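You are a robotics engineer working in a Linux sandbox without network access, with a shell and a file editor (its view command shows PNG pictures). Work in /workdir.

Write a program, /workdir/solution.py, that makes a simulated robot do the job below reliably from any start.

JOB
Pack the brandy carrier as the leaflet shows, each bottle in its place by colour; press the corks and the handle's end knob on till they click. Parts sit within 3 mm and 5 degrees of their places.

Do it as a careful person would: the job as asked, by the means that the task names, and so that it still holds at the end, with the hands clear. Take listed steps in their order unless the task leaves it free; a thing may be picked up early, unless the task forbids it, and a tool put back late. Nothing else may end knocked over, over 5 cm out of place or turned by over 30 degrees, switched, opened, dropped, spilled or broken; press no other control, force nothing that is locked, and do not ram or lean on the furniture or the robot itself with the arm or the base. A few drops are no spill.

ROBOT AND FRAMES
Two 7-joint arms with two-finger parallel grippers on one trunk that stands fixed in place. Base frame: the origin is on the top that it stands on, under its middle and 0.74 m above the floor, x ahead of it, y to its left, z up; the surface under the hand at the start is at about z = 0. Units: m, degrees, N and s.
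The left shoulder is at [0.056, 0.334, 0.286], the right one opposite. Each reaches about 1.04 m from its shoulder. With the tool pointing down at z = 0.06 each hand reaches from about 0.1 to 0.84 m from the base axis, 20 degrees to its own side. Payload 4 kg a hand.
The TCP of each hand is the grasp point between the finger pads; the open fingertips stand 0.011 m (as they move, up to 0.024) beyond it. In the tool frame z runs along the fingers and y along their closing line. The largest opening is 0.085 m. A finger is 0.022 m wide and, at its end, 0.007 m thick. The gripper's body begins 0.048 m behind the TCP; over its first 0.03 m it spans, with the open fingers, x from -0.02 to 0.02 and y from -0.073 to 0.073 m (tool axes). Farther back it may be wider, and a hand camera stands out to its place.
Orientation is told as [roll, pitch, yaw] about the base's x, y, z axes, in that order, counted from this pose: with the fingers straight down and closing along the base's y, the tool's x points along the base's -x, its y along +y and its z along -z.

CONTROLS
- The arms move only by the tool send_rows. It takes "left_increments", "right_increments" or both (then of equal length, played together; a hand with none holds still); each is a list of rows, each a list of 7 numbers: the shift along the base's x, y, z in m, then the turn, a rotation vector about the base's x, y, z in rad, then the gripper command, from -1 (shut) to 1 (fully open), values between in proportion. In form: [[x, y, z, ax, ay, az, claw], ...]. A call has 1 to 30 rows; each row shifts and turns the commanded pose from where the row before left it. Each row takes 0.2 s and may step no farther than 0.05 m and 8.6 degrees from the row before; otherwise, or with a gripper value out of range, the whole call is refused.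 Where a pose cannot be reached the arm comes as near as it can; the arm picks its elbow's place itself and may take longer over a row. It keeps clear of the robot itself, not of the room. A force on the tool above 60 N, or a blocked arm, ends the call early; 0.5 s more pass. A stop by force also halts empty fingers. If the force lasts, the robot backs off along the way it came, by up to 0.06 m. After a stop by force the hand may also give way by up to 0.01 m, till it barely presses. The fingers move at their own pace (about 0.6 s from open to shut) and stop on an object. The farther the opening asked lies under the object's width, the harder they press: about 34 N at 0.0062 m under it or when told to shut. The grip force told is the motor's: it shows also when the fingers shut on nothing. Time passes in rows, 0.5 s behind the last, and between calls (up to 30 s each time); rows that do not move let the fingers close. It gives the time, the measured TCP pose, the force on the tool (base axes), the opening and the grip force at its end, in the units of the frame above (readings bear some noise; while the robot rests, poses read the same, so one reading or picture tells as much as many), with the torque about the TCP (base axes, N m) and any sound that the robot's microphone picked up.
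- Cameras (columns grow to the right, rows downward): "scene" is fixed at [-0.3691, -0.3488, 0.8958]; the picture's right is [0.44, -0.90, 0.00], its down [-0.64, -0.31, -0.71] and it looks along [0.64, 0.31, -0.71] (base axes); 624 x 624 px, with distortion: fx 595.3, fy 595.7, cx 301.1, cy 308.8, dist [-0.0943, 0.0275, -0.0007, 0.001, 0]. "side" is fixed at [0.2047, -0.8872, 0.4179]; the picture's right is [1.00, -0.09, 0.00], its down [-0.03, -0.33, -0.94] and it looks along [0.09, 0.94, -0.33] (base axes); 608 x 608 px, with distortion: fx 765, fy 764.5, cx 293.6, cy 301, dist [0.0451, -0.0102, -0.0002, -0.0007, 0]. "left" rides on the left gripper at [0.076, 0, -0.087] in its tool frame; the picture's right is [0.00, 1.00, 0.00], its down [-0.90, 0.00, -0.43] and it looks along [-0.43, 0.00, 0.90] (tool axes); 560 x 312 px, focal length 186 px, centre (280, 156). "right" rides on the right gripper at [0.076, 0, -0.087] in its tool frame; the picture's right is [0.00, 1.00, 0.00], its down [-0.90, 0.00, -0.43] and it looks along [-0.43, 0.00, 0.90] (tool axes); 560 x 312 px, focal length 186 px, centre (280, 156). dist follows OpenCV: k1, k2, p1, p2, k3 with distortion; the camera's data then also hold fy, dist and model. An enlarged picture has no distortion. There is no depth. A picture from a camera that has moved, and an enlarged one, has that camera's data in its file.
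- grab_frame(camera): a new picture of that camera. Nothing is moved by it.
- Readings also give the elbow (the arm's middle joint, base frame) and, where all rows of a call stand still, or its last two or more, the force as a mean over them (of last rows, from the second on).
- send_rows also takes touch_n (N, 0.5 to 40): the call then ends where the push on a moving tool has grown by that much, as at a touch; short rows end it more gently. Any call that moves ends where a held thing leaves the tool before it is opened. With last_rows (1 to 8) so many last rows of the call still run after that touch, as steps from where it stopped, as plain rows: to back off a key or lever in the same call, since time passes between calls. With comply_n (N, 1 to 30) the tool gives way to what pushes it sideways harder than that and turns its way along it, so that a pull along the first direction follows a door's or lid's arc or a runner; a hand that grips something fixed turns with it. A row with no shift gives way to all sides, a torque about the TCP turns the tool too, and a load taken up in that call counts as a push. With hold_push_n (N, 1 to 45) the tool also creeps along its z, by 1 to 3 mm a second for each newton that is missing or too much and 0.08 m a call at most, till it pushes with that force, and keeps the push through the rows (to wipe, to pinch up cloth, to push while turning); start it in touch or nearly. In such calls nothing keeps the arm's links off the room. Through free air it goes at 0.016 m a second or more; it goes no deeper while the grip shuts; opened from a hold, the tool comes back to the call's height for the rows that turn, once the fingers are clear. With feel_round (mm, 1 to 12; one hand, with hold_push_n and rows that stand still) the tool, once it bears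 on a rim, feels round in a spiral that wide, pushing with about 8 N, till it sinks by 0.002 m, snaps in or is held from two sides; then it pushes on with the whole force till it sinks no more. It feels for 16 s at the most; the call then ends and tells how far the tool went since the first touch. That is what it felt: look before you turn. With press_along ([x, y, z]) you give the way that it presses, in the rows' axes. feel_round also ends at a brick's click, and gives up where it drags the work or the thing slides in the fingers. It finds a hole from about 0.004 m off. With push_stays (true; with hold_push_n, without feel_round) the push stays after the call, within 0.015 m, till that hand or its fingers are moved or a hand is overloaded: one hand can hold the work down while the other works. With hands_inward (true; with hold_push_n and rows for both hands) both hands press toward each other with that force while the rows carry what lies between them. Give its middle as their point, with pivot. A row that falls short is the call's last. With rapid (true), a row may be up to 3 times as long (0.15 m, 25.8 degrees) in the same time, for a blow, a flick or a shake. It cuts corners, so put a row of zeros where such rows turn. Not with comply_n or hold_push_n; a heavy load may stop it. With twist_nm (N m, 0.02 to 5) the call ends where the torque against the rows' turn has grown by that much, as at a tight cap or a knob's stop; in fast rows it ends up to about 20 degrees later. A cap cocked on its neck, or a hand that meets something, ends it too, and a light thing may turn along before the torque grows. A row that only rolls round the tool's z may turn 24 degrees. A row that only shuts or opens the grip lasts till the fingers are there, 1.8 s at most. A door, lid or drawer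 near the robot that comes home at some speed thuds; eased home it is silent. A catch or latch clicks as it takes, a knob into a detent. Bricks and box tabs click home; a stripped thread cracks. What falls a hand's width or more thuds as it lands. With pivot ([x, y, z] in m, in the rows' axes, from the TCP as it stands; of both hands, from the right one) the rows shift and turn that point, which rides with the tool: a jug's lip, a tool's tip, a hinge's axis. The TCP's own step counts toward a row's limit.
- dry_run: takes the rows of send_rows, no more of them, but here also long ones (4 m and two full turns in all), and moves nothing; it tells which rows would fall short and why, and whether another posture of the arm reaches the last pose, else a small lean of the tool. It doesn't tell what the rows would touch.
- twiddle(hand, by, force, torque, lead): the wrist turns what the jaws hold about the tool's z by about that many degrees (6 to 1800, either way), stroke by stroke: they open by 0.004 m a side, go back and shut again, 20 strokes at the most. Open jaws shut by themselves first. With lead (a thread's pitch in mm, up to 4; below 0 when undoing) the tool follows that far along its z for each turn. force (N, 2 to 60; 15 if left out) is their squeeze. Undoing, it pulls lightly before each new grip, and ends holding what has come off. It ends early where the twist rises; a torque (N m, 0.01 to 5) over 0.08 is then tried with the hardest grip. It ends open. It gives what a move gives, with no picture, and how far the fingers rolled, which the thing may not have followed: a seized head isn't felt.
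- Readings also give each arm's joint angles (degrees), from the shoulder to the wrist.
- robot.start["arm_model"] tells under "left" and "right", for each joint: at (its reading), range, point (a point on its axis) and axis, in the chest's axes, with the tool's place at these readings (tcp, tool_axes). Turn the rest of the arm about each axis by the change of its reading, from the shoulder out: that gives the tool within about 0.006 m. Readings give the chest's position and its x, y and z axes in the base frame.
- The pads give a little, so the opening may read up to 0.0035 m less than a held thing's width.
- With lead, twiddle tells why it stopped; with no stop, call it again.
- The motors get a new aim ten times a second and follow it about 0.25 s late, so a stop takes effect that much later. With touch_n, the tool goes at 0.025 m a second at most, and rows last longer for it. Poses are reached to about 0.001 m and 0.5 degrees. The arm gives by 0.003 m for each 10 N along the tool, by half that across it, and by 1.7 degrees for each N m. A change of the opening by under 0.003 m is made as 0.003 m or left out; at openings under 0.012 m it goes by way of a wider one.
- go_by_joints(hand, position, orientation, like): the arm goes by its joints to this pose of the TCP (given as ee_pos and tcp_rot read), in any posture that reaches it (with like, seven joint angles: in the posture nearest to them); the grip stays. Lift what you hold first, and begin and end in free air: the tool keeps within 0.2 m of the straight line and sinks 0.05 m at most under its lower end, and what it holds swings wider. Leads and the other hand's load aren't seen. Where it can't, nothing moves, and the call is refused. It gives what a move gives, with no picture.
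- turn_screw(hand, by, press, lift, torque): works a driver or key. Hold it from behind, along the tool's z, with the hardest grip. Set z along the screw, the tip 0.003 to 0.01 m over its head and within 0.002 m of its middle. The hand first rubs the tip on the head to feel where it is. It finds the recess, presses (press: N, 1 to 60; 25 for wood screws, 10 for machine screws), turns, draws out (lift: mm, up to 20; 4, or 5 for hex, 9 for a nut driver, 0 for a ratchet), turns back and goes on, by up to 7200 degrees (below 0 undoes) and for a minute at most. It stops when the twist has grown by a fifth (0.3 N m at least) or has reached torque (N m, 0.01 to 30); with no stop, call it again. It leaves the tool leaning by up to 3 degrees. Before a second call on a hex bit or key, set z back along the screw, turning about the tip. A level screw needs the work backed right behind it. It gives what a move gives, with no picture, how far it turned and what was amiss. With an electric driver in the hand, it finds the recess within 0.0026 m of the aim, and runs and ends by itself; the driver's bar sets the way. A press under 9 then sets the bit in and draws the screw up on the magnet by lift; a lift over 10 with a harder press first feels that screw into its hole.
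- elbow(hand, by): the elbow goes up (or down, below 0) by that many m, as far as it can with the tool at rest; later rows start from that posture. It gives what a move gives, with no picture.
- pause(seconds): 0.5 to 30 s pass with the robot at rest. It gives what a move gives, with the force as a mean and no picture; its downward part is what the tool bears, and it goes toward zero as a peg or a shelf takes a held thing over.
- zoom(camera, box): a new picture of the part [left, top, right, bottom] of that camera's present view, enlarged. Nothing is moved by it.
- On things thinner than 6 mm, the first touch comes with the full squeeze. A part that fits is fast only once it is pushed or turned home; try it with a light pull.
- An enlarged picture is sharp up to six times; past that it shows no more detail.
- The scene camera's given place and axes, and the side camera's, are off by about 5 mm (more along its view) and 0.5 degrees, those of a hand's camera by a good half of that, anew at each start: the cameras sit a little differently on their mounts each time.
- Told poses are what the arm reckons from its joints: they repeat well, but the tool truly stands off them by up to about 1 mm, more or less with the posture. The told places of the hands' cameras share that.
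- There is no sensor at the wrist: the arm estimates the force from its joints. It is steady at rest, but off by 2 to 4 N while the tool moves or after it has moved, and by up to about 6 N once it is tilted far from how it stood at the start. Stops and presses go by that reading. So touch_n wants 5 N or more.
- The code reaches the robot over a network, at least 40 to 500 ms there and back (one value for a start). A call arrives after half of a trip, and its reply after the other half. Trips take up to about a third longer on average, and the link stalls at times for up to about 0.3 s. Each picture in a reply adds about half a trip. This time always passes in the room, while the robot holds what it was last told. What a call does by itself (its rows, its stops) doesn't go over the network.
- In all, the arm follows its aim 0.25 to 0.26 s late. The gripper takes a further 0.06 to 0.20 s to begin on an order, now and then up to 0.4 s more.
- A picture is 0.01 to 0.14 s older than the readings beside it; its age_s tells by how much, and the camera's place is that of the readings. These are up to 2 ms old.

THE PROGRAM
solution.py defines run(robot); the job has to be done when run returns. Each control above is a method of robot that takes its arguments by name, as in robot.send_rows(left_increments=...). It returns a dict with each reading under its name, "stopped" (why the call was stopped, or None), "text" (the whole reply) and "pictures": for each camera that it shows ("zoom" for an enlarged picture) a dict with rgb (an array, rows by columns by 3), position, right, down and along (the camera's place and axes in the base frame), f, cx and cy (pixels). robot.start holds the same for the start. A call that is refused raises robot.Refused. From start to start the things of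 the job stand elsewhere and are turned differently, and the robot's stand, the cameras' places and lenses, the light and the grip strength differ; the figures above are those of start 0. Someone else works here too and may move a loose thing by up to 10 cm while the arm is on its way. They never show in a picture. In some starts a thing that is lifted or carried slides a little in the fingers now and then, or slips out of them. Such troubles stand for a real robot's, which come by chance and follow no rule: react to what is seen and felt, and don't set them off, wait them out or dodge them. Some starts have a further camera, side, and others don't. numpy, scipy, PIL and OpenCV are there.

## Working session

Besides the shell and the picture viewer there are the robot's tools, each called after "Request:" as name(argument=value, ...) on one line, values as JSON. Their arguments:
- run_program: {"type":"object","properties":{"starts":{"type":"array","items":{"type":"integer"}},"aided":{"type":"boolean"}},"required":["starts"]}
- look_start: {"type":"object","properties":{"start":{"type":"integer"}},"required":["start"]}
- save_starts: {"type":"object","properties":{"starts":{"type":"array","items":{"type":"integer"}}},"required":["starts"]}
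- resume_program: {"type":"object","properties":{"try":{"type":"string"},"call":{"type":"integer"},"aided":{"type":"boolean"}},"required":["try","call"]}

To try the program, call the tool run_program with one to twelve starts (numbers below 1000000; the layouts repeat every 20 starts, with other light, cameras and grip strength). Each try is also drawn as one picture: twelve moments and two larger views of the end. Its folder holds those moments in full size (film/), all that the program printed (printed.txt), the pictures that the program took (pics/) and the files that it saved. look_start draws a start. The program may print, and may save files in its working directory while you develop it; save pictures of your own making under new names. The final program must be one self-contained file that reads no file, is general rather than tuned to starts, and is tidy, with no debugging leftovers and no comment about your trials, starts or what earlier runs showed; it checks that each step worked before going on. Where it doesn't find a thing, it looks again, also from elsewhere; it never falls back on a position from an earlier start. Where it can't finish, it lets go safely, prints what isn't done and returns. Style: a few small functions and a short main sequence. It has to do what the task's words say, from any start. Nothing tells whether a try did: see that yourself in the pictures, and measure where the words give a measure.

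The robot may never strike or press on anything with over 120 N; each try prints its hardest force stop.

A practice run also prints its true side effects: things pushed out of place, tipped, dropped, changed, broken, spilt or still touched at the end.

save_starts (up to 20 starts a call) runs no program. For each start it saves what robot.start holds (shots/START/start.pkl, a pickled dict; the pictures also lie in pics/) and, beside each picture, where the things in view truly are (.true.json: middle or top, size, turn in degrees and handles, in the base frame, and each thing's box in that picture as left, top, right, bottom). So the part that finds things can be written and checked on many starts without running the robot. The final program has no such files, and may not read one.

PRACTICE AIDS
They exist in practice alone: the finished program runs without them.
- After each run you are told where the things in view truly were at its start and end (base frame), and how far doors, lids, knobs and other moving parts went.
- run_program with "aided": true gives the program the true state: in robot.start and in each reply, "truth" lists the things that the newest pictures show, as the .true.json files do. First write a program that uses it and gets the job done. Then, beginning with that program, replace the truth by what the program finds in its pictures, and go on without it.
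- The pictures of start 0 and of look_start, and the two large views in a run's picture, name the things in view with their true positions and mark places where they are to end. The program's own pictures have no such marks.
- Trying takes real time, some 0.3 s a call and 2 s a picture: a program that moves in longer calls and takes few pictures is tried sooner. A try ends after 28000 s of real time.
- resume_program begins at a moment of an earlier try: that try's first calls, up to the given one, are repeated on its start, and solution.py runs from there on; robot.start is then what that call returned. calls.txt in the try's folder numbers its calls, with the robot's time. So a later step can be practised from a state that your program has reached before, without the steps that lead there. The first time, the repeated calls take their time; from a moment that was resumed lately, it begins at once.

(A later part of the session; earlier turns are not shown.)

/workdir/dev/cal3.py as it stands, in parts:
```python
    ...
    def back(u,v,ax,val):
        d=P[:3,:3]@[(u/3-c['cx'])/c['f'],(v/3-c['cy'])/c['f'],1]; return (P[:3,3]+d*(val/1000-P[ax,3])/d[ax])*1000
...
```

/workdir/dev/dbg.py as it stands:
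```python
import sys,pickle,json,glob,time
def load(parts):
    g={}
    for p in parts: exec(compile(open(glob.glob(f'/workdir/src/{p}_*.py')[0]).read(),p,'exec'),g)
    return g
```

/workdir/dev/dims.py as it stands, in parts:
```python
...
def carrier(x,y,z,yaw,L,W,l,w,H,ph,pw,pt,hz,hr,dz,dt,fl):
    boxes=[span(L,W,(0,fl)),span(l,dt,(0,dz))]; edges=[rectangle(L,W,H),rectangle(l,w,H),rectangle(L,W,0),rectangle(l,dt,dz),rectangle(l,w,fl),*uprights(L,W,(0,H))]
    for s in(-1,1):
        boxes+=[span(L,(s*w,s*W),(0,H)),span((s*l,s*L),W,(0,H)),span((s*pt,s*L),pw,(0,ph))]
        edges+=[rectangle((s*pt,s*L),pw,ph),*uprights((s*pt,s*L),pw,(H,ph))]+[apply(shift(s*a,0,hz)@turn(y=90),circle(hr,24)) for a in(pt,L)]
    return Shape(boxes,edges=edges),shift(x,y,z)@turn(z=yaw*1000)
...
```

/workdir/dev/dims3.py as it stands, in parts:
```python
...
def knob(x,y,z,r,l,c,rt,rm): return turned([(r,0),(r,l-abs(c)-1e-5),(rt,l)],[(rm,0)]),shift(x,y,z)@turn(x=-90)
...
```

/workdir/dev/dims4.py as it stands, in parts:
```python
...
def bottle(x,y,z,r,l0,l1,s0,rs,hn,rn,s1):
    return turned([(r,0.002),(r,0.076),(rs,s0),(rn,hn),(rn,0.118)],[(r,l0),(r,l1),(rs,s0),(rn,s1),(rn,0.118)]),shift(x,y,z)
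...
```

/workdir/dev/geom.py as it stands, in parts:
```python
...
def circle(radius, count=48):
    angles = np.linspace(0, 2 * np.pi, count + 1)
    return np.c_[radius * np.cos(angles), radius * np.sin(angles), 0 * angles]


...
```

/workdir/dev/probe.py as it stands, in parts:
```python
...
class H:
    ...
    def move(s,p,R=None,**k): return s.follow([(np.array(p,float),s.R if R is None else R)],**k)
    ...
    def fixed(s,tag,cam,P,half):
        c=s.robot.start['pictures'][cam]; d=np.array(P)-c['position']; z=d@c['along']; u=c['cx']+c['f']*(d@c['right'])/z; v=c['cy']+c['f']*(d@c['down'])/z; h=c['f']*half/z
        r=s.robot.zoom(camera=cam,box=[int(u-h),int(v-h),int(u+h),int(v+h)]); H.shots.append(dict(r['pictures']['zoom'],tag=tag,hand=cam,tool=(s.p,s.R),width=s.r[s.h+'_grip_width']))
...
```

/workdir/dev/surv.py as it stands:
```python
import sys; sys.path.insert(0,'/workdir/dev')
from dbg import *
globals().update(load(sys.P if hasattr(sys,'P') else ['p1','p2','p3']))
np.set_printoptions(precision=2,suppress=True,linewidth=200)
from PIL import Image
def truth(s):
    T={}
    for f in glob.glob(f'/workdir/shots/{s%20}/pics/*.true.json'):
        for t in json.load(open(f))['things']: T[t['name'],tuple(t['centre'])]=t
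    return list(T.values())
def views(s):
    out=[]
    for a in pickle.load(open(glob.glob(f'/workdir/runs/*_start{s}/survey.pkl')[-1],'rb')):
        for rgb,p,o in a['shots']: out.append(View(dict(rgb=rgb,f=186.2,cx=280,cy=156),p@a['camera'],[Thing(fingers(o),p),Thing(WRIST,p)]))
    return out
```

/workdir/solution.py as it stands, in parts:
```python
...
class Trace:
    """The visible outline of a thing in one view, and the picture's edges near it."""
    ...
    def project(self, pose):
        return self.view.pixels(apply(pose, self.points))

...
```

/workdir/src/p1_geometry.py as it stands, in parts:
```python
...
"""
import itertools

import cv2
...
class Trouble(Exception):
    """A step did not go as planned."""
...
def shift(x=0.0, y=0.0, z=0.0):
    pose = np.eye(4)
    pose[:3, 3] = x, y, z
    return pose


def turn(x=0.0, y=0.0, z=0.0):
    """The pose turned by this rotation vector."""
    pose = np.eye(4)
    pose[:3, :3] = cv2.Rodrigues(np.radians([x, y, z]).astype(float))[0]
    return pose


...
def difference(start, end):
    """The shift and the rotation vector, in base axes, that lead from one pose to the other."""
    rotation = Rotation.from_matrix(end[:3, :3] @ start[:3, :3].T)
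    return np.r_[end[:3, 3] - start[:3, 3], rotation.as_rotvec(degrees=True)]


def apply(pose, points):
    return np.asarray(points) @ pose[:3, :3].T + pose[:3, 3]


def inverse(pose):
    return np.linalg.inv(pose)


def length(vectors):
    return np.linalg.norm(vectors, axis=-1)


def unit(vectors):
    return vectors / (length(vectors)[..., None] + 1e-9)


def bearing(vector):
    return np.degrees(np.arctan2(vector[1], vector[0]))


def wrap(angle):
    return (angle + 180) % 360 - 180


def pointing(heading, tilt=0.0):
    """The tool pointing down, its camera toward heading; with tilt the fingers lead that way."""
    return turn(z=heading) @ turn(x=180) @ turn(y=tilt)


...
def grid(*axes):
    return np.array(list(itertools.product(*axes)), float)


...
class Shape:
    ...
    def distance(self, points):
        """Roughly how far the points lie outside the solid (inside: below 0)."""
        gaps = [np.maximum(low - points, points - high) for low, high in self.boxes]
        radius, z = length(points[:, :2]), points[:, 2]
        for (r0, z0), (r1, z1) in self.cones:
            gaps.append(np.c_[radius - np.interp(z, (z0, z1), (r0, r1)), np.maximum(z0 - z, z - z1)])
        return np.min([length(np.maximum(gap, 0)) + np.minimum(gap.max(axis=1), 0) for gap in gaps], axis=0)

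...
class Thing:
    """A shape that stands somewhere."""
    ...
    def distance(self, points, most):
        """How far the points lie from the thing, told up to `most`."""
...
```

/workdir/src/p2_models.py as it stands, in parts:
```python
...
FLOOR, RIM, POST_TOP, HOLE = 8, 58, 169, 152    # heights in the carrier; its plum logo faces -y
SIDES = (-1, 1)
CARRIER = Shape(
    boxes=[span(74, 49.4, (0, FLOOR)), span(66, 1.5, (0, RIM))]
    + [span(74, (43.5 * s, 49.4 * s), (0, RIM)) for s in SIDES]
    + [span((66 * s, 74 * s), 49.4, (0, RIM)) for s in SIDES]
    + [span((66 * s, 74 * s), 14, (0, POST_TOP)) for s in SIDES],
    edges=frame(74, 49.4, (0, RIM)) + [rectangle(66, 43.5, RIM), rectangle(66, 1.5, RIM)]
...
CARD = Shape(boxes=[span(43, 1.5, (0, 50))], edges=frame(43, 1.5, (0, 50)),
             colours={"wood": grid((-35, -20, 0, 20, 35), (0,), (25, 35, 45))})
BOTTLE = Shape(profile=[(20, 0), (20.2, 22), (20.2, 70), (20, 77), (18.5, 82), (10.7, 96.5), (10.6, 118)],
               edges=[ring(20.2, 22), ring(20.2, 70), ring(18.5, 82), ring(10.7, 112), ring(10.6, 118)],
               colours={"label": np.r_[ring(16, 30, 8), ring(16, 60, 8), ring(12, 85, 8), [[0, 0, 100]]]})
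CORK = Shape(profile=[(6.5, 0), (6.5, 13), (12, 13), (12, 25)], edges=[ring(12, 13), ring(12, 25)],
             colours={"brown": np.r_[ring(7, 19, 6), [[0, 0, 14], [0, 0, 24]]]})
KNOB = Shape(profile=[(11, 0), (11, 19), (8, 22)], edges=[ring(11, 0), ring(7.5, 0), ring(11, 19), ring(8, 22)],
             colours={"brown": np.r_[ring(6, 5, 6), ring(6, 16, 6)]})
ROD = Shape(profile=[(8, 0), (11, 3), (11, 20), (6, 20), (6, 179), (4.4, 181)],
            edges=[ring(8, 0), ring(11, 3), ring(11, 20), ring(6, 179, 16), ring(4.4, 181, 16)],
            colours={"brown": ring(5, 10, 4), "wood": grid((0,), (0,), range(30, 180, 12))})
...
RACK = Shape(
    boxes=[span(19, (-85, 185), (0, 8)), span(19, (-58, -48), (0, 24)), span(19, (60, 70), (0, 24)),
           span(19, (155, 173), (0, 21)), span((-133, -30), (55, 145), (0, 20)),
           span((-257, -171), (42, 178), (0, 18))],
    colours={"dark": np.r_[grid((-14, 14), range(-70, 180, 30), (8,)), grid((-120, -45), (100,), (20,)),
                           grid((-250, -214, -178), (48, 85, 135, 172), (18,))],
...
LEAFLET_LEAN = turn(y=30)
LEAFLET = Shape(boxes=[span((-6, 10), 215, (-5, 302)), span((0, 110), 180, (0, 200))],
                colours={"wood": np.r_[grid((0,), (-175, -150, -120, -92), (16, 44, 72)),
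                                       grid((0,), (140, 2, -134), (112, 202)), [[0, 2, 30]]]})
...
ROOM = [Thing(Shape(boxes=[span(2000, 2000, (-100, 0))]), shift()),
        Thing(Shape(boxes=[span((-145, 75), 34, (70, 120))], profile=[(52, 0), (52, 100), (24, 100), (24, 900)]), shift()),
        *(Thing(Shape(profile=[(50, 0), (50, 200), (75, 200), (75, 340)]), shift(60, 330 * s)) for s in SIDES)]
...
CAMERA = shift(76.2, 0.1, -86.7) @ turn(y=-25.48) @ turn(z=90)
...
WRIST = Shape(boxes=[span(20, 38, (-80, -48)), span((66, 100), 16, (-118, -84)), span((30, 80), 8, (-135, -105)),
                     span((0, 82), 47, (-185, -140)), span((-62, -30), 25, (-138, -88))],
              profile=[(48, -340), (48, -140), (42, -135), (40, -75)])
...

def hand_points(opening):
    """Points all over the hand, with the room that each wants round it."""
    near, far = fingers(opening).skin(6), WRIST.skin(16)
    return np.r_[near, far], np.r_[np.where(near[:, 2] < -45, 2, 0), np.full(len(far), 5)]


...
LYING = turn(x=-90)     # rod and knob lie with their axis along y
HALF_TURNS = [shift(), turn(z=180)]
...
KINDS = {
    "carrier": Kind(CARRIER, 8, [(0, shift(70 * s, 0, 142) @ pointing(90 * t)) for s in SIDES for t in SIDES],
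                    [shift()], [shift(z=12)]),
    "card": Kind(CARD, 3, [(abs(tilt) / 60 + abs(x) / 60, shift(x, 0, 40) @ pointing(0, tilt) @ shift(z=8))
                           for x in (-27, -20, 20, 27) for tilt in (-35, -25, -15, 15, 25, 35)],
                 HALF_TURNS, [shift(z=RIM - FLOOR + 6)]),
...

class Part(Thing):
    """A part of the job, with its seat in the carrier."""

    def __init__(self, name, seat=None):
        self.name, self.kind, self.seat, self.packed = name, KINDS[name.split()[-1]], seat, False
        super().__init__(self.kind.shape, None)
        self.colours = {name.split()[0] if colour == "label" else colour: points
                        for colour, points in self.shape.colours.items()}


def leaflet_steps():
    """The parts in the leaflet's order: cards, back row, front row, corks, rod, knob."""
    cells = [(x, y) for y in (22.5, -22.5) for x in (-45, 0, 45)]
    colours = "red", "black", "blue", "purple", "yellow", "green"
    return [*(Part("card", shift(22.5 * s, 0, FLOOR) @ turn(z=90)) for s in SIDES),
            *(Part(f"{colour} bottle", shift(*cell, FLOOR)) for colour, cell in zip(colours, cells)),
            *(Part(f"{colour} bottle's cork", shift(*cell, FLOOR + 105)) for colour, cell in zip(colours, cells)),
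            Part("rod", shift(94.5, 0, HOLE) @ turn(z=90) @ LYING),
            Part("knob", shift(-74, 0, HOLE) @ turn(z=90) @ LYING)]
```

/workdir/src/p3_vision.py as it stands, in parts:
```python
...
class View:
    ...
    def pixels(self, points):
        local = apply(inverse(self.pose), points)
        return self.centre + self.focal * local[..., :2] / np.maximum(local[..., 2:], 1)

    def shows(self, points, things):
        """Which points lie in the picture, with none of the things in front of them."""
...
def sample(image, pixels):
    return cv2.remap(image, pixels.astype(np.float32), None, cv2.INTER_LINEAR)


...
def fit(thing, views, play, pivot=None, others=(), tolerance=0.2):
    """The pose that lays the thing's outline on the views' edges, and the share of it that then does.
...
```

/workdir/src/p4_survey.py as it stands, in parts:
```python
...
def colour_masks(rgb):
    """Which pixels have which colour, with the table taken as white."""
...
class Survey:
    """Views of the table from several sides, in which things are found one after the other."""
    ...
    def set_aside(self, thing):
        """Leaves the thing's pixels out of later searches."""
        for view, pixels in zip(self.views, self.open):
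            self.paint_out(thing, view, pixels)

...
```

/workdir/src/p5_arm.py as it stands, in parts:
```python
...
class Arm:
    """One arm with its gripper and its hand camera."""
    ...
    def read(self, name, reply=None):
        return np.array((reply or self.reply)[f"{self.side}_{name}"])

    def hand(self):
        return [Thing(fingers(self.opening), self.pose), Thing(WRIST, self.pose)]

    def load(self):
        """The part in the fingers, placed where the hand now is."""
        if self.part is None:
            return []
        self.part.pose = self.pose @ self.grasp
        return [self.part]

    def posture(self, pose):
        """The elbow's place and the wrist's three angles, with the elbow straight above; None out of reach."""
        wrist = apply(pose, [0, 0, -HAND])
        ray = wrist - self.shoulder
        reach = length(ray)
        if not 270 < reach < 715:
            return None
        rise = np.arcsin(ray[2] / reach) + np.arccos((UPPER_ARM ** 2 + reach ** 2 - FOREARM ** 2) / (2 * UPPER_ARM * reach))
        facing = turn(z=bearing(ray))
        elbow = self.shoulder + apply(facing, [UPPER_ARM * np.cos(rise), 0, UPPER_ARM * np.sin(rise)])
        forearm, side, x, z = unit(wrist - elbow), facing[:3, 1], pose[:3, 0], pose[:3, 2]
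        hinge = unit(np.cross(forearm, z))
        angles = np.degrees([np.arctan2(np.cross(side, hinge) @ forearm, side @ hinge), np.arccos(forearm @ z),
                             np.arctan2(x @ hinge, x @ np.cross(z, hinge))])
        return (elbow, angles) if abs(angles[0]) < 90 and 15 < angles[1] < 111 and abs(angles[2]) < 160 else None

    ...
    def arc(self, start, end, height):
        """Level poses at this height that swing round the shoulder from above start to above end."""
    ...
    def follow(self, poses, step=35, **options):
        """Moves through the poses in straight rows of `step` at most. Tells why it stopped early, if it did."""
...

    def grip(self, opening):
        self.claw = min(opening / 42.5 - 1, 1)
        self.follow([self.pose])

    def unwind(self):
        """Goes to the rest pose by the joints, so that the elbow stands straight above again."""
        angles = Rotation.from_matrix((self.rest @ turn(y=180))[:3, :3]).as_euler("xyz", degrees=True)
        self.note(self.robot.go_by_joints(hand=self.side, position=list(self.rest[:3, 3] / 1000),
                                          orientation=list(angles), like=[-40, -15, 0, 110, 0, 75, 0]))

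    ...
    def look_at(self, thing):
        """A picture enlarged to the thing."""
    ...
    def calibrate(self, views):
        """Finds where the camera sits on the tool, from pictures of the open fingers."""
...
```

```bash
cd /workdir && python3 - <<'EOF'
import re
p='src/p2_models.py'; s=open(p).read()
i=s.index('class Part(Thing):')
s=s[:i]+'''class Part(Thing):
    """A part of the job, with its seat on the part that takes it."""

    def __init__(self, name, base=None, seat=None):
        self.name, self.kind, self.base, self.seat = name, KINDS[name.split()[-1]], base, seat
        super().__init__(self.kind.shape, None)
        self.colours = {name.split()[0] if colour == "label" else colour: points
                        for colour, points in self.shape.colours.items()}
        self.packed = False

    def goal(self):
        return self.base.pose @ self.seat


def leaflet_steps(carrier):
    """The parts in the leaflet's order: cards, back row, front row, corks, rod, knob."""
    cells = zip(("red", "black", "blue", "purple", "yellow", "green"), grid((22.5, -22.5), (-45, 0, 45)))
    bottles = [Part(f"{colour} bottle", carrier, shift(x, y, FLOOR)) for colour, (y, x) in cells]
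    return [*(Part("card", carrier, shift(22.5 * s, 0, FLOOR) @ turn(z=90)) for s in SIDES), *bottles,
            *(Part(f"{bottle.name}'s cork", bottle, shift(z=105)) for bottle in bottles),
            Part("rod", carrier, shift(94.5, 0, HOLE) @ turn(z=90) @ LYING),
            Part("knob", carrier, shift(-74, 0, HOLE) @ turn(z=90) @ LYING)]
'''
open(p,'w').write(s)
EOF
cat > src/p6_scene.py <<'EOF'


# ---------------------------------------------------------------- what stands where

LOGO = grid(range(-14, 15, 4), (-49.6,), range(16, 41, 4))
YAWS = [turn(z=angle) for angle in range(0, 180, 4)]


class Scene:
    """What is known to stand where."""

    def __init__(self):
        self.fixed, self.carrier = list(ROOM), Part("carrier")
        self.parts = leaflet_steps(self.carrier)

    def things(self, *but):
        return [thing for thing in (*self.fixed, self.carrier, *self.parts) if thing.pose is not None and thing not in but]

    def loose(self, *shapes):
        return [part for part in self.parts if not part.packed and part.shape in shapes]

    def refit(self, part, views, play, pivot=None):
        """Corrects the part's pose from these views, if they show it there."""
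        pose, share = fit(part, views, play, pivot, self.things(part, ROOM[0]))
        if share < 0.3:
            return False
        part.pose = pose
        for other in self.parts:
            if other.packed and part in (other.base, other.base.base):
                other.pose = other.goal()
        return True

    def take_stock(self, views, held):
        """Finds all that is not yet packed or held in views from above."""
        survey, first = Survey(views), self.carrier.pose is None

        def find(name, shape, colours, rests, least):
            pose, score = survey.find(colours, rests)
            if score < least:
                raise Trouble(f"the {name} is not to be seen")
            survey.set_aside(Thing(shape, pose))
            return pose

        for thing in self.fixed[1:]:
            survey.set_aside(thing)
        if first:
            rack = find("rack", RACK, RACK.colours, [shift()], 0.4)
            offered = shift(-81, 72, 4), shift(-81, 122, 4), shift(0, -93.5, 26) @ LYING, shift(0, 150, 26) @ LYING
            for part, place in zip(self.loose(CARD, ROD, KNOB), offered):
                part.pose = rack @ place
        for part in self.loose(CARD, ROD, KNOB):
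            survey.set_aside(part)
        pose = find("carrier", CARRIER, CARRIER.colours, YAWS, 0.35)
        self.carrier.pose = pose if first or pose[:3, 0] @ self.carrier.pose[:3, 0] > 0 else pose @ turn(z=180)
        self.refit(self.carrier, views, (8, 8, 1, 0, 0, 8))
        for part in self.parts:
            if part.packed:
                part.pose = part.goal()
                survey.set_aside(part)
        if first:
            leans = [turn(z=angle) @ LEAFLET_LEAN for angle in range(-60, 91, 4)]
            self.fixed += [Thing(RACK, rack @ shift(y=-3)),
                           Thing(LEAFLET, find("leaflet", LEAFLET, LEAFLET.colours, leans, 0.15))]
        for part in self.loose(BOTTLE, CORK):
            if part not in held:
                part.pose = find(part.name, part.shape, part.colours, [shift()], 0.2)

    def face_logo(self, views):
        """Turns the carrier's frame so that its -y side is the one with the logo, if the views show that."""
        shares = [0, 0]
        for view, (index, half) in itertools.product(views, enumerate(HALF_TURNS)):
            points = apply(self.carrier.pose @ half, LOGO)
            shown = view.shows(points, self.things() + view.hand)
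            if shown.mean() > 0.5:
                purple = sample(colour_masks(view.rgb)["purple"].astype(np.float32), view.pixels(points[shown])[None])
                shares[index] = max(shares[index], purple.mean())
        self.carrier.pose = self.carrier.pose @ HALF_TURNS[np.argmax(shares)]
        return max(shares) > 0.2 + min(shares)

    def working_spot(self):
        """A free place for the carrier between the arms, with its logo toward the robot."""
        skin = CARRIER.skin(15)

        def drawback(pose):
            points = apply(pose, skin)
            gaps = [thing.distance(points, 110).min() for thing in self.things(self.carrier, ROOM[0])]
            return (np.inf if min(gaps) < 12 else sum((1 - gap / 110) ** 3 for gap in gaps)
                    + length((pose[:2, 3] - (350, 70)) / (120, 250)) ** 2)

        return min((shift(x, y) @ turn(z=-90) for x, y in grid(range(260, 461, 20), range(-100, 301, 20))), key=drawback)


# ---------------------------------------------------------------- planning grips and ways


def raised(pose, *heights):
    return [shift(z=height) @ pose for height in heights]


def room(cloud, poses, things, most):
    """How much room the cloud of points has from each of the things at these poses, told up to `most`."""
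    points = np.concatenate([apply(pose, cloud[0]) for pose in poses])
    margins = np.tile(cloud[1], len(poses))
    return np.array([min((thing.distance(points, most + 5) - margins).min(), most) for thing in things])


def easiest(arm, choices, cloud, things, bound):
    """Of lists of poses, the one with the least strain and crowding, and that cost; if it is under the bound."""
    best = None
    for strain, index in sorted((max(map(arm.strain, poses)), index) for index, poses in enumerate(choices)):
        if strain >= bound:
            break
        gaps = room(cloud, choices[index] + raised(choices[index][-1], 15, 35, 65, 110), things, 12)
        cost = strain + 3 * np.sum((1 - gaps / 12) ** 2)
        if gaps.min() > 0.5 and cost < bound:
            best, bound = index, cost
    return best, np.inf if best is None else bound


def route(arm, start, end, cloud, things):
    """Poses that lead up, across and down, at the lowest height that clears the things; None if there is none."""
    for height in np.arange(max(start[2, 3], end[2, 3]), 460, 15):
        poses = arm.arc(start, end, height)
        if all(arm.posture(pose) for pose in poses) and room(cloud, poses, things, 15).min() >= 14:
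            return [poses[0], *poses, poses[-1], end]
    return None
EOF
python3 - <<'EOF'
import sys; sys.P=['p1','p2','p3','p4','p5','p6']
sys.path.insert(0,'/workdir/dev')
from surv import *
print([len(hand_points(o)[0]) for o in (20,45)], len(WRIST.skin(16)))
for s in (0,2,7):
    t=time.time(); V=views(s); sc=Scene(); sc.take_stock(V,[]); t1=time.time()
    ok=sc.face_logo(V); t2=time.time()
    c=sc.carrier.pose; w=sc.working_spot()
    print(s,ok,c[:3,3],bearing(c[:,0]),[ (x['centre'],x['yaw']) for x in truth(s) if 'carrier' in x['name']],w[:2,3],round(t1-t,1),round(t2-t1,1),round(time.time()-t2,1))
    print([(p.name,p.pose[:3,3]) for p in sc.loose(CARD,ROD,KNOB)],[ (x['name'],x['centre']) for x in truth(s) if 'card' in x['name'] or 'rod' in x['name']])
EOF
```

```text
[2087, 2087] 875
0 False [212.02  97.43  -0.42] 107.95510099996413 [([0.213, 0.096, 0.085], -72.0)] [260. 140.] 2.8 0.3 0.4
[('card', array([ 319., -124.,    4.])), ('card', array([319., -74.,   4.])), ('rod', array([ 400. , -289.5,   26. ])), ('knob', array([400., -46.,  26.]))] [('divider card', [0.32, -0.075, 0.029]), ('divider card', [0.32, -0.125, 0.029]), ('handle rod', [0.401, -0.2, 0.026])]
2 False [377.9   30.53  -0.31] 87.64798932538362 [([0.379, 0.031, 0.085], -92.0)] [340.  40.] 2.7 0.3 0.4
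[('card', array([ 419., -176.,    4.])), ('card', array([ 419., -126.,    4.])), ('rod', array([ 500. , -341.5,   26. ])), ('knob', array([500., -98.,  26.]))] [('divider card', [0.42, -0.125, 0.029]), ('divider card', [0.42, -0.175, 0.029]), ('handle rod', [0.501, -0.25, 0.026])]
7 True [387.16  -5.13   0.32] 84.49355279797835 [([0.387, -0.005, 0.085], 85.0)] [360.   0.] 2.7 0.3 0.4
[('card', array([ 419., -224.,    4.])), ('card', array([ 419., -174.,    4.])), ('rod', array([ 500. , -389.5,   26. ])), ('knob', array([ 500., -146.,   26.]))] [('divider card', [0.42, -0.175, 0.029]), ('divider card', [0.42, -0.225, 0.029]), ('handle rod', [0.501, -0.3, 0.026])]
```

```bash
cd /workdir && python3 - <<'EOF'
import sys; sys.P=['p1','p2','p3','p4','p5','p6']
sys.path.insert(0,'/workdir/dev')
from surv import *
for s in (0,1,3):
    V=views(s); sc=Scene(); sc.take_stock(V,[])
    for k,view in enumerate(V):
      for index,half in enumerate(HALF_TURNS):
        points = apply(sc.carrier.pose @ half, LOGO)
        shown = view.shows(points, sc.things() + view.hand)
        n=-(sc.carrier.pose @ half)[:3,1]; cos=unit(view.pose[:3,3]-points.mean(0))@n
        if shown.any(): print(s,k,index,round(cos,2),shown.mean().round(2),sample(colour_masks(view.rgb)["purple"].astype(np.float32), view.pixels(points[shown])[None]).mean())
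    print(sc.face_logo(V),bearing(sc.carrier.pose[:,0]),[ (x['centre'],x['yaw']) for x in truth(s) if 'carrier' in x['name']])
EOF
```

```text
0 0 0 0.28 1.0 0.0
0 1 0 0.38 1.0 0.0
0 2 0 0.04 1.0 0.0
0 3 0 0.48 1.0 0.0
0 4 1 0.07 1.0 0.0
0 5 0 0.04 1.0 0.0
0 6 0 0.02 1.0 0.0
0 7 0 0.41 1.0 0.0
False 107.95510099996413 [([0.213, 0.096, 0.085], -72.0)]
1 0 1 0.68 1.0 0.0
1 1 1 0.33 1.0 0.0
1 2 0 0.01 1.0 0.0
1 4 0 0.77 1.0 0.0
1 5 0 0.53 1.0 0.55991906
1 6 0 0.04 1.0 0.0
1 7 0 0.13 1.0 0.0
True 1.3816593526625278 [([0.262, 0.061, 0.085], 1.0)]
3 0 1 0.54 1.0 0.5202462
3 1 1 0.07 1.0 0.0
3 2 0 0.16 1.0 0.0
3 3 0 0.28 1.0 0.0
3 4 0 0.71 1.0 0.0
3 5 0 0.63 1.0 0.0
3 6 0 0.18 1.0 0.0
3 7 0 0.44 1.0 0.0
True -154.76054405697772 [([0.329, 0.155, 0.085], -155.0)]
```

```bash
cd /workdir && python3 - <<'EOF'
p='src/p6_scene.py'; s=open(p).read()
i=s.index('    def face_logo'); j=s.index('    def working_spot')
s=s[:i]+'''    def face_logo(self, view):
        """Turns the carrier's frame so that -y is the side with the logo, if the view tells which that is."""
        masks = colour_masks(view.rgb)
        for near, far in itertools.permutations(HALF_TURNS):
            points = apply(self.carrier.pose @ near, LOGO)
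            if view.shows(points, self.things() + view.hand).mean() > 0.8:
                purple, wood = (sample(masks[colour].astype(np.float32), view.pixels(points)[None]).mean()
                                for colour in ("purple", "wood"))
                if purple > 0.2 or wood > 0.85:
                    self.carrier.pose = self.carrier.pose @ (near if purple > 0.2 else far)
                    return True
        return False

'''+s[j:]
s=s.replace('''def easiest(arm, choices, cloud, things, bound):
    """Of lists of poses, the one with the least strain and crowding, and that cost; if it is under the bound."""
    best = None
    for strain, index in sorted((max(map(arm.strain, poses)), index) for index, poses in enumerate(choices)):
        if strain >= bound:
            break
        gaps = room(cloud, choices[index] + raised(choices[index][-1], 15, 35, 65, 110), things, 12)
        cost = strain + 3 * np.sum((1 - gaps / 12) ** 2)
        if gaps.min() > 0.5 and cost < bound:
            best, bound = index, cost
    return best, np.inf if best is None else bound
''','''def easiest(arm, choices, opening, things, bound=np.inf):
    """Of lists of poses, each left upward from its last, the one with the least strain and crowding,
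    and that cost; if it is under the bound."""
    best, cloud = (None, np.inf), hand_points(opening)
    for strain, poses in sorted(((max(map(arm.strain, poses)), poses) for poses in choices), key=lambda c: c[0]):
        if strain >= min(bound, best[1]):
            break
        gaps = room(cloud, poses + raised(poses[-1], 15, 35, 65, 110), things, 12)
        cost = strain + 3 * np.sum((1 - gaps / 12) ** 2)
        if gaps.min() > 0.5 and cost < min(bound, best[1]):
            best = poses, cost
    return best
''')
open(p,'w').write(s)

p='src/p2_models.py'; s=open(p).read()
s=s.replace('''def hand_points(opening):''','''@functools.lru_cache
def hand_points(opening):''')
open(p,'w').write(s)
p='src/p1_geometry.py'; s=open(p).read()
s=s.replace('import itertools\n','import functools\nimport itertools\n')
open(p,'w').write(s)

p='src/p5_arm.py'; s=open(p).read()
s=s.replace('''    def posture(self, pose):''','''    def cloud(self):
        """Points all over the hand and its load, in the tool frame, with the room that each wants."""
        points, margins = hand_points(round(self.opening))
        for part in self.load():
            points = np.r_[points, apply(self.grasp, part.shape.skin(10))]
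        return points, np.r_[margins, np.zeros(len(points) - len(margins))]

    def posture(self, pose):''')
s=s.replace('''    def grip(self, opening):''','''    def move(self, poses, **options):
        reason = self.follow(poses, **options)
        if reason:
            raise Trouble(f"the {self.side} hand stopped on its way: {reason}")

    def grip(self, opening):''')
open(p,'w').write(s)
EOF
cat > src/p7_job.py <<'EOF'


# ---------------------------------------------------------------- the steps

LOOKOUTS = [(360, 280, 0, 15), (340, 50, -125, 15), (480, 60, -10, 5)]     # x, y, heading, tilt of the left hand
FINGERS_BOX = [150, 167, 410, 312]
OPEN_BY, RELEASE_BY = 24, 10    # how much wider than a part the fingers stand to take it and to leave it


class Job:
    def __init__(self, robot):
        self.arms, self.scene = [Arm(robot, "left"), Arm(robot, "right")], Scene()

    def obstacles(self, arm, *but):
        other = self.arms[arm is self.arms[0]]
        return self.scene.things(arm.part, *but) + other.hand()

    def travel(self, arm, end):
        poses = route(arm, arm.pose, end, arm.cloud(), self.obstacles(arm))
        if poses is None:
            raise Trouble(f"the {arm.side} hand has no clear way")
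        arm.move(poses)

    def park(self, *arms):
        for arm in arms:
            if length(arm.pose[:3, 3] - arm.rest[:3, 3]) > 10:
                self.travel(arm, arm.rest)

    def lookouts(self, arm):
        """Takes the hand to one lookout over the table after the other."""
        self.park(*(other for other in self.arms if other is not arm))
        for x, y, heading, tilt in [(260, 490, 40, 10), *LOOKOUTS]:
            self.travel(arm, shift(x, y * arm.sign, 380) @ pointing(heading * arm.sign, tilt))
            yield

    def get_ready(self):
        """Raises the arms, finds how the cameras sit on them, and looks round."""
        for arm in self.arms:
            arm.move([shift(z=380 - arm.pose[2, 3]) @ arm.pose])
            arm.unwind()
        for arm in self.arms:
            views = []
            for _ in self.lookouts(arm):
                views.append(arm.view(FINGERS_BOX))
                if len(views) > 1 and arm.calibrate(views) > 0.7:
                    break

    def look_round(self):
        views = [arm.view() for arm in self.arms[::-1] for _ in self.lookouts(arm)]
        self.scene.take_stock(views, [arm.part for arm in self.arms])

    def find_front(self):
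        """Looks at a long side of the carrier to tell its front from its back."""
        options = []
        for arm, half in itertools.product(self.arms, HALF_TURNS):
            eye = self.scene.carrier.pose @ half @ shift(0, -230, 400)
            choices = [[eye @ pointing(heading, 12) @ shift(*-CAMERA[:3, 3])] for heading in range(-210, 31, 30)]
            options.append((arm, *easiest(arm, choices, 85, self.scene.things())))
        for arm, poses, _ in sorted((option for option in options if option[1]), key=lambda option: option[2]):
            self.park(*(other for other in self.arms if other is not arm))
            self.travel(arm, poses[0])
            view = arm.look_at(self.scene.carrier)
            if self.scene.refit(self.scene.carrier, [view], (5, 5, 1, 0, 0, 3)) and self.scene.face_logo(view):
                return
        raise Trouble("the carrier's logo is not to be seen")

    def plan(self, part, goal, arms):
        """The arm, the hold and the hand's pose at the goal that move the part most easily."""
        kind, things, best = part.kind, self.scene.things(part), (np.inf,)
        for (drawback, hold), arm in itertools.product(kind.holds, arms):
            picks = [[part.pose @ spin @ hold] for spin in kind.spins]
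            pick, cost = easiest(arm, picks, kind.width + OPEN_BY, things, best[0] - drawback)
            puts = [[goal @ stop @ spin @ hold for stop in (*kind.stops, shift())] for spin in kind.spins]
            put, more = easiest(arm, puts, kind.width + RELEASE_BY, things, best[0] - drawback - cost) if pick else (None, 0)
            if put:
                best = drawback + cost + more, arm, inverse(part.pose) @ pick[0], put[-1] @ inverse(pick[0]) @ part.pose
        if best[0] == np.inf:
            raise Trouble(f"there is no room to move the {part.name}")
        return best[1:]

    def take(self, arm, part, hold):
        """Looks at the part from just above, and grips it."""
        arm.grip(part.kind.width + OPEN_BY)
        for _ in range(3):
            hover, = raised(part.pose @ hold, 45)
            self.travel(arm, hover)
            if not self.scene.refit(part, [arm.look_at(part)], (9, 9, 1, 0, 0, 2), shift(*part.pose[:3, 3])):
                raise Trouble(f"the {part.name} is not where it was")
            if length((part.pose @ hold - hover)[:2, 3]) < 5:
                break
        arm.move(raised(part.pose @ hold, 45, 45))
        arm.move([part.pose @ hold], step=5, touch_n=7)
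        arm.grip(0)
        if abs(arm.opening + 1.5 - part.kind.width) > 3:
            raise Trouble(f"the fingers missed the {part.name}")
        arm.part, arm.grasp = part, inverse(arm.pose) @ part.pose

    def release(self, arm):
        part, arm.part = arm.part, None
        arm.grip(part.kind.width + RELEASE_BY)
        arm.move(raised(arm.pose, 45), step=15)

    def set_up_carrier(self):
        """Stands the carrier where both hands reach its posts, with its logo toward the robot."""
        carrier, goal = self.scene.carrier, self.scene.working_spot()
        arm, hold, _ = self.plan(carrier, goal, self.arms)
        self.park(*(other for other in self.arms if other is not arm))
        self.take(arm, carrier, hold)
        self.travel(arm, *raised(goal @ hold, 18))
        arm.follow(raised(goal @ hold, -4), step=2, touch_n=6)
        self.release(arm)

    def aim(self, arm, part, place, close):
        """Brings the part to this place on its base, by pictures of both."""
        scene = self.scene
        for _ in range(4):
            views = [arm.look_at(scene.carrier), *([arm.look_at(part)] if close else [])]
            if not scene.refit(scene.carrier, views, (2, 2, 1, 0, 0, 1) if close else (7, 7, 1, 0, 0, 4)):
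                raise Trouble("the carrier is not where it was")
            if close and part.base is not scene.carrier:
                scene.refit(part.base, views, (1, 1, 0.3, 0, 0, 0))
            if not scene.refit(part, views, (2, 0.6, 2, 0.6, 3, 0.6) if close else (4, 0.6, 4, 0.6, 6, 0.6), arm.pose):
                raise Trouble(f"the {part.name} has slipped")
            arm.grasp = inverse(arm.pose) @ part.pose
            target = part.base.pose @ place @ inverse(arm.grasp)
            miss = difference(part.pose, target @ arm.grasp)
            arm.move([target])
            if length(miss[:3]) < (2.5 if close else 6) and length(miss[3:]) < 3:
                return
        raise Trouble(f"the {part.name} keeps moving")

    def insert(self, arm, part, seat):
        """Carries the part over the carrier, aims it and puts it home."""
        stops = [part.seat @ stop @ inverse(part.seat) @ seat for stop in part.kind.stops]
        lowest = apply(part.base.pose @ stops[0], part.shape.skin(20))[:, 2].min()
        above, = raised(stops[0], POST_TOP + 15 - lowest)
        self.travel(arm, part.base.pose @ above @ inverse(arm.grasp))
        self.aim(arm, part, above, close=False)
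        for stop in stops:
            arm.move([part.base.pose @ stop @ inverse(arm.grasp)], step=5, touch_n=7)
            self.aim(arm, part, stop, close=True)
        way = unit((part.goal() - part.pose)[:3, 3])
        beyond = shift(*way * (4 + part.kind.force / 3)) @ part.base.pose @ seat @ inverse(arm.grasp)
        arm.follow([beyond], step=2, touch_n=part.kind.force or 7)
        short = (part.goal() - part.pose)[:3, 3] @ way
        if short > 3:
            raise Trouble(f"the {part.name} stuck {short:.0f} mm short of its seat")
        self.release(arm)
        part.packed, part.pose = True, part.goal()

    def pack(self, part):
        left, right = self.arms
        arms = {ROD: [right], KNOB: [left]}.get(part.shape, self.arms)
        arm, hold, seated = self.plan(part, part.goal(), arms)
        seat = inverse(part.base.pose) @ seated
        self.park(*(other for other in self.arms if other is not arm))
        self.take(arm, part, hold)
        if part.shape is KNOB:
            self.park(arm)
            rod = self.scene.parts[-2]
            self.take(right, rod, rod.kind.holds[0][1])
        self.insert(arm, part, seat)
        if part.shape is KNOB:
            self.release(right)


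def run(robot):
    job = Job(robot)
    try:
        job.get_ready()
        job.look_round()
        job.find_front()
        job.set_up_carrier()
        for part in job.scene.parts:
            job.pack(part)
        job.park(*job.arms)
    except Trouble as trouble:
        print("Not done:", trouble)
EOF
cat > dev/hooks.py <<'EOF'


# ================================================================ dev hooks
import time as _time, pickle as _pickle, os as _os
np.set_printoptions(precision=2, suppress=True, linewidth=220)
_N = [0, 0]
def _log(*a):
    with open("log.txt", "a") as f: print(*a, file=f)
def _p(pose):
    return f"{pose[:3,3].round(1)} h{bearing(pose[:2,1])+90:.1f} t{bearing([-pose[2,2],pose[2,0]]):.1f}"
_follow = Arm.follow
def _f(self, poses, step=35, **o):
    why = _follow(self, poses, step, **o); r = self.reply
    extra = [l for l in r["text"].splitlines() if not l.startswith(("left_", "right_", "time", "chest"))]
    post = self.posture(self.pose)
    _log(f"  {r['time']:.1f} {self.side[0]} n{len(poses)} {o or ''} -> {_p(self.pose)} err{difference(poses[-1], self.pose).round(1)} F{self.read('force').round(0)} w{self.opening:.1f} g{self.read('grip_force'):.0f} e{length(post[0]-1000*self.read('elbow')) if post else -1:.0f}", why or "", " | ".join(extra)[:260])
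    return why
Arm.follow = _f
_refit = Scene.refit
_fit = fit
def fit(thing, views, play, pivot=None, others=(), tolerance=0.2):
    t = _time.process_time(); pose, share = _fit(thing, views, play, pivot, others, tolerance)
    _N[0] += 1; name = getattr(thing, "name", "hand")
    pv = thing.pose if pivot is None else pivot
    d = inverse(pv) @ pose @ inverse(thing.pose) @ pv
    _log(f"  fit{_N[0]} {name} share {share:.2f} d{difference(shift(), d)} at {pose[:3,3]} yaw {bearing(pose[:,0]):.1f} cpu {_time.process_time()-t:.1f}")
    if len(views) <= 2:
        ims = []
        for v in views:
            im = cv2.resize(v.rgb, None, fx=2, fy=2, interpolation=cv2.INTER_CUBIC)
            tr = Trace(v, Thing(thing.shape, pose), others)
            for x, y in (tr.project(pose) + 0.5) * 2 - 0.5: cv2.circle(im, (int(x * 16), int(y * 16)), 14, (0, 255, 255), -1, cv2.LINE_AA, 4)
            ims.append(im)
        cv2.imwrite(f"fit{_N[0]:03d}.jpg", np.vstack(ims)[..., ::-1])
    _pickle.dump(dict(name=name, start=thing.pose, pose=pose, share=share, play=play, pivot=pivot,
        others=[(getattr(o, "name", None), o.pose) for o in others if hasattr(o, "name")],
        views=[(cv2.imencode(".png", v.rgb)[1], v.pose, v.focal, v.centre, [(h.shape.boxes[0][0][1], h.pose) for h in v.hand[:1]]) for v in views]), open(f"fit{_N[0]:03d}.pkl", "wb"))
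    return pose, share
def _wrapm(cls, name):
    f = getattr(cls, name)
    def g(self, *a, **k):
        t = _time.process_time()
        _log(f"{name}", *[getattr(x, "name", getattr(x, "side", "")) for x in a])
        try: r = f(self, *a, **k)
        except Trouble as e:
            _log(f"TROUBLE in {name}: {e}"); raise
        if name == "plan": _log(f"  plan {r[0].side} pick {_p(a[0].pose @ r[1])} put {_p(r[2] @ r[1])} cpu {_time.process_time()-t:.1f}")
        if name == "take_stock": _log("  stock", [(p.name, p.pose[:2, 3].round().tolist()) for p in self.things() if hasattr(p, "name")])
        return r
    setattr(cls, name, g)
for _n in ("get_ready", "look_round", "find_front", "plan", "take", "release", "set_up_carrier", "insert", "pack"):
    if hasattr(Job, _n): _wrapm(Job, _n)
_wrapm(Scene, "take_stock")
EOF
cat > build.sh <<'EOF'
#!/bin/bash
cd /workdir
cat src/p*.py > solution.py
[ "$1" = final ] || cat dev/hooks.py >> solution.py
python3 -c "import ast;ast.parse(open('solution.py').read())" && wc -l solution.py
EOF
chmod +x build.sh; ./build.sh
cat > dev/plan_test.py <<'EOF'
import sys; sys.P=['p1','p2','p3','p4','p5','p6','p7']
sys.path.insert(0,'/workdir/dev')
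from surv import *
class R: start={f"{s}_{k}":v for s in ('left','right') for k,v in dict(grip_width=.085,ee_pos=[0,0,0],tcp_rot=[0,0,0]).items()}
def P(pose): return f"{pose[:3,3].round()} h{bearing(pose[:2,1])+90:.0f} t{bearing([-pose[2,2],pose[2,0]]):.0f}"
for s in map(int,sys.argv[1:]):
    j=Job(R); sc=j.scene; sc.take_stock(views(s),[])
    for a in j.arms: a.pose=a.rest
    y=[x['yaw'] for x in truth(s) if 'carrier' in x['name']][0]
    if abs(wrap(bearing(sc.carrier.pose[:,0])-y))>90: sc.carrier.pose=sc.carrier.pose@turn(z=180)
    print('start',s,'leaflet',sc.fixed[-1].pose[:2,3])
    for part in [sc.carrier]+sc.parts:
        t=time.time(); goal=sc.working_spot() if part is sc.carrier else part.goal()
        try: arm,hold,seated=j.plan(part,goal,{ROD:[j.arms[1]],KNOB:[j.arms[0]]}.get(part.shape,j.arms))
        except Trouble as e: print('  ',e); part.pose=goal; continue
        t=time.time()-t
        arm.opening=part.kind.width+24
        r1=route(arm,arm.rest,raised(part.pose@hold,45)[0],arm.cloud(),j.obstacles(arm))
        arm.pose=part.pose@hold; arm.part,arm.grasp=part,inverse(hold); arm.opening=part.kind.width
        end=shift(z=18)@goal@hold if part is sc.carrier else goal@part.kind.stops[0]@inverse(goal)@seated@hold
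        if part is not sc.carrier: end=shift(z=POST_TOP+15-apply(end@inverse(hold),part.shape.skin(20))[:,2].min())@end
        r2=route(arm,arm.pose,end,arm.cloud(),j.obstacles(arm))
        print(f"  {part.name[:14]:14} {arm.side[0]} {P(arm.pose)} -> {P(seated@hold)} {t:.1f}s",r1 and round(r1[0][2,3]),r2 and round(r2[0][2,3]))
        arm.part=None; arm.pose=arm.rest; part.pose=goal; part.packed=part is not sc.carrier
EOF
python3 dev/plan_test.py 0 1
```

```text
993 solution.py
start 0 leaflet [448. 452.]
  carrier        r [234.  31. 166.] h18 t0 -> [260.  70. 166.] h0 t0 0.5s 380 184
  card           r [ 346. -124.   59.] h0 t-25 -> [233. 162.  63.] h180 t-25 0.7s 380 239
  card           r [346. -74.  59.] h0 t-25 -> [233. 118.  63.] h180 t-25 0.7s 380 239
  red bottle     l [351. 352. 124.] h0 t-10 -> [284. 183. 132.] h-60 t-10 0.2s 380 308
  black bottle   r [392. 148. 122.] h60 t0 -> [282. 140. 130.] h60 t0 0.1s 380 306
  blue bottle    r [189. 305. 124.] h-30 t-20 -> [284. 101. 132.] h75 t-20 0.8s None 308
  purple bottle  l [330. 453. 124.] h30 t-10 -> [236. 183. 132.] h240 t-10 0.5s 380 308
  yellow bottle  l [242. 441. 124.] h30 t-10 -> [239. 138. 132.] h-45 t-10 0.1s 380 308
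  green bottle   r [107. 207. 124.] h-15 t-10 -> [236.  97. 132.] h135 t-10 1.0s 380 308
  red bottle's c l [394.  58.  36.] h-45 t-10 -> [285. 183. 149.] h-45 t-10 1.2s 380 220
  black bottle's l [272. -31.  36.] h270 t-10 -> [282. 137. 149.] h-90 t-10 1.2s 380 220
  blue bottle's  r [ 379. -364.   36.] h0 t-10 -> [283.  98. 149.] h75 t-10 0.6s 380 220
  purple bottle' r [63. 85. 35.] h60 t-20 -> [233. 181. 148.] h225 t-20 1.9s 380 219
  yellow bottle' l [ 256. -232.   36.] h-75 t0 -> [238. 140. 150.] h-45 t0 1.0s None 220
  green bottle's l [ 66. -70.  35.] h-75 t-20 -> [242.  91. 148.] h-45 t-20 2.0s None 219
   there is no room to move the rod
  knob           l [400. -33.  47.] h-90 t0 -> [260. 227. 173.] h-90 t0 0.0s 380 216
start 1 leaflet [600. 316.]
  carrier        r [332.  62. 167.] h91 t0 -> [260. -10. 166.] h0 t0 0.5s 380 184
  card           r [ 446. -176.   59.] h0 t-25 -> [287.  82.  63.] h0 t-25 0.7s None 239
  card           r [ 446. -126.   59.] h0 t-25 -> [287.  38.  63.] h0 t-25 0.7s None 239
  red bottle     l [447. 199. 124.] h-15 t-10 -> [284. 103. 132.] h-60 t-10 0.4s 380 308
  black bottle   r [440. 120. 122.] h45 t0 -> [282.  60. 130.] h60 t0 0.1s 380 306
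  blue bottle    l [387. 288. 124.] h0 t-10 -> [284.  17. 132.] h45 t-10 0.4s 380 308
  purple bottle  l [499. 389. 124.] h15 t-10 -> [236. 103. 132.] h225 t-10 0.3s 380 308
  yellow bottle  l [340. 432. 122.] h15 t0 -> [238.  60. 130.] h-45 t0 0.2s 380 306
  green bottle   r [297. 277. 124.] h165 t-10 -> [236.  17. 132.] h135 t-10 1.0s None None
  red bottle's c r [ 383. -267.   36.] h15 t-10 -> [285. 103. 149.] h-45 t-10 1.3s 380 220
  black bottle's r [280. 188.  35.] h135 t-20 -> [282.  66. 148.] h90 t-20 1.6s None 219
  blue bottle's  r [412.  64.  36.] h45 t0 -> [282.  15. 150.] h60 t0 1.4s 380 220
  purple bottle' l [370. -26.  36.] h-45 t-10 -> [235. 103. 149.] h225 t-10 1.5s 380 220
  yellow bottle' r [ 331. -381.   36.] h-15 t-10 -> [240.  62. 149.] h45 t-10 0.9s 380 220
  green bottle's l [  92. -120.   36.] h270 t0 -> [238.  15. 150.] h-45 t0 1.2s 380 220
   there is no room to move the rod
  knob           l [500. -85.  47.] h-90 t0 -> [260. 147. 173.] h-90 t0 0.0s None 216
```

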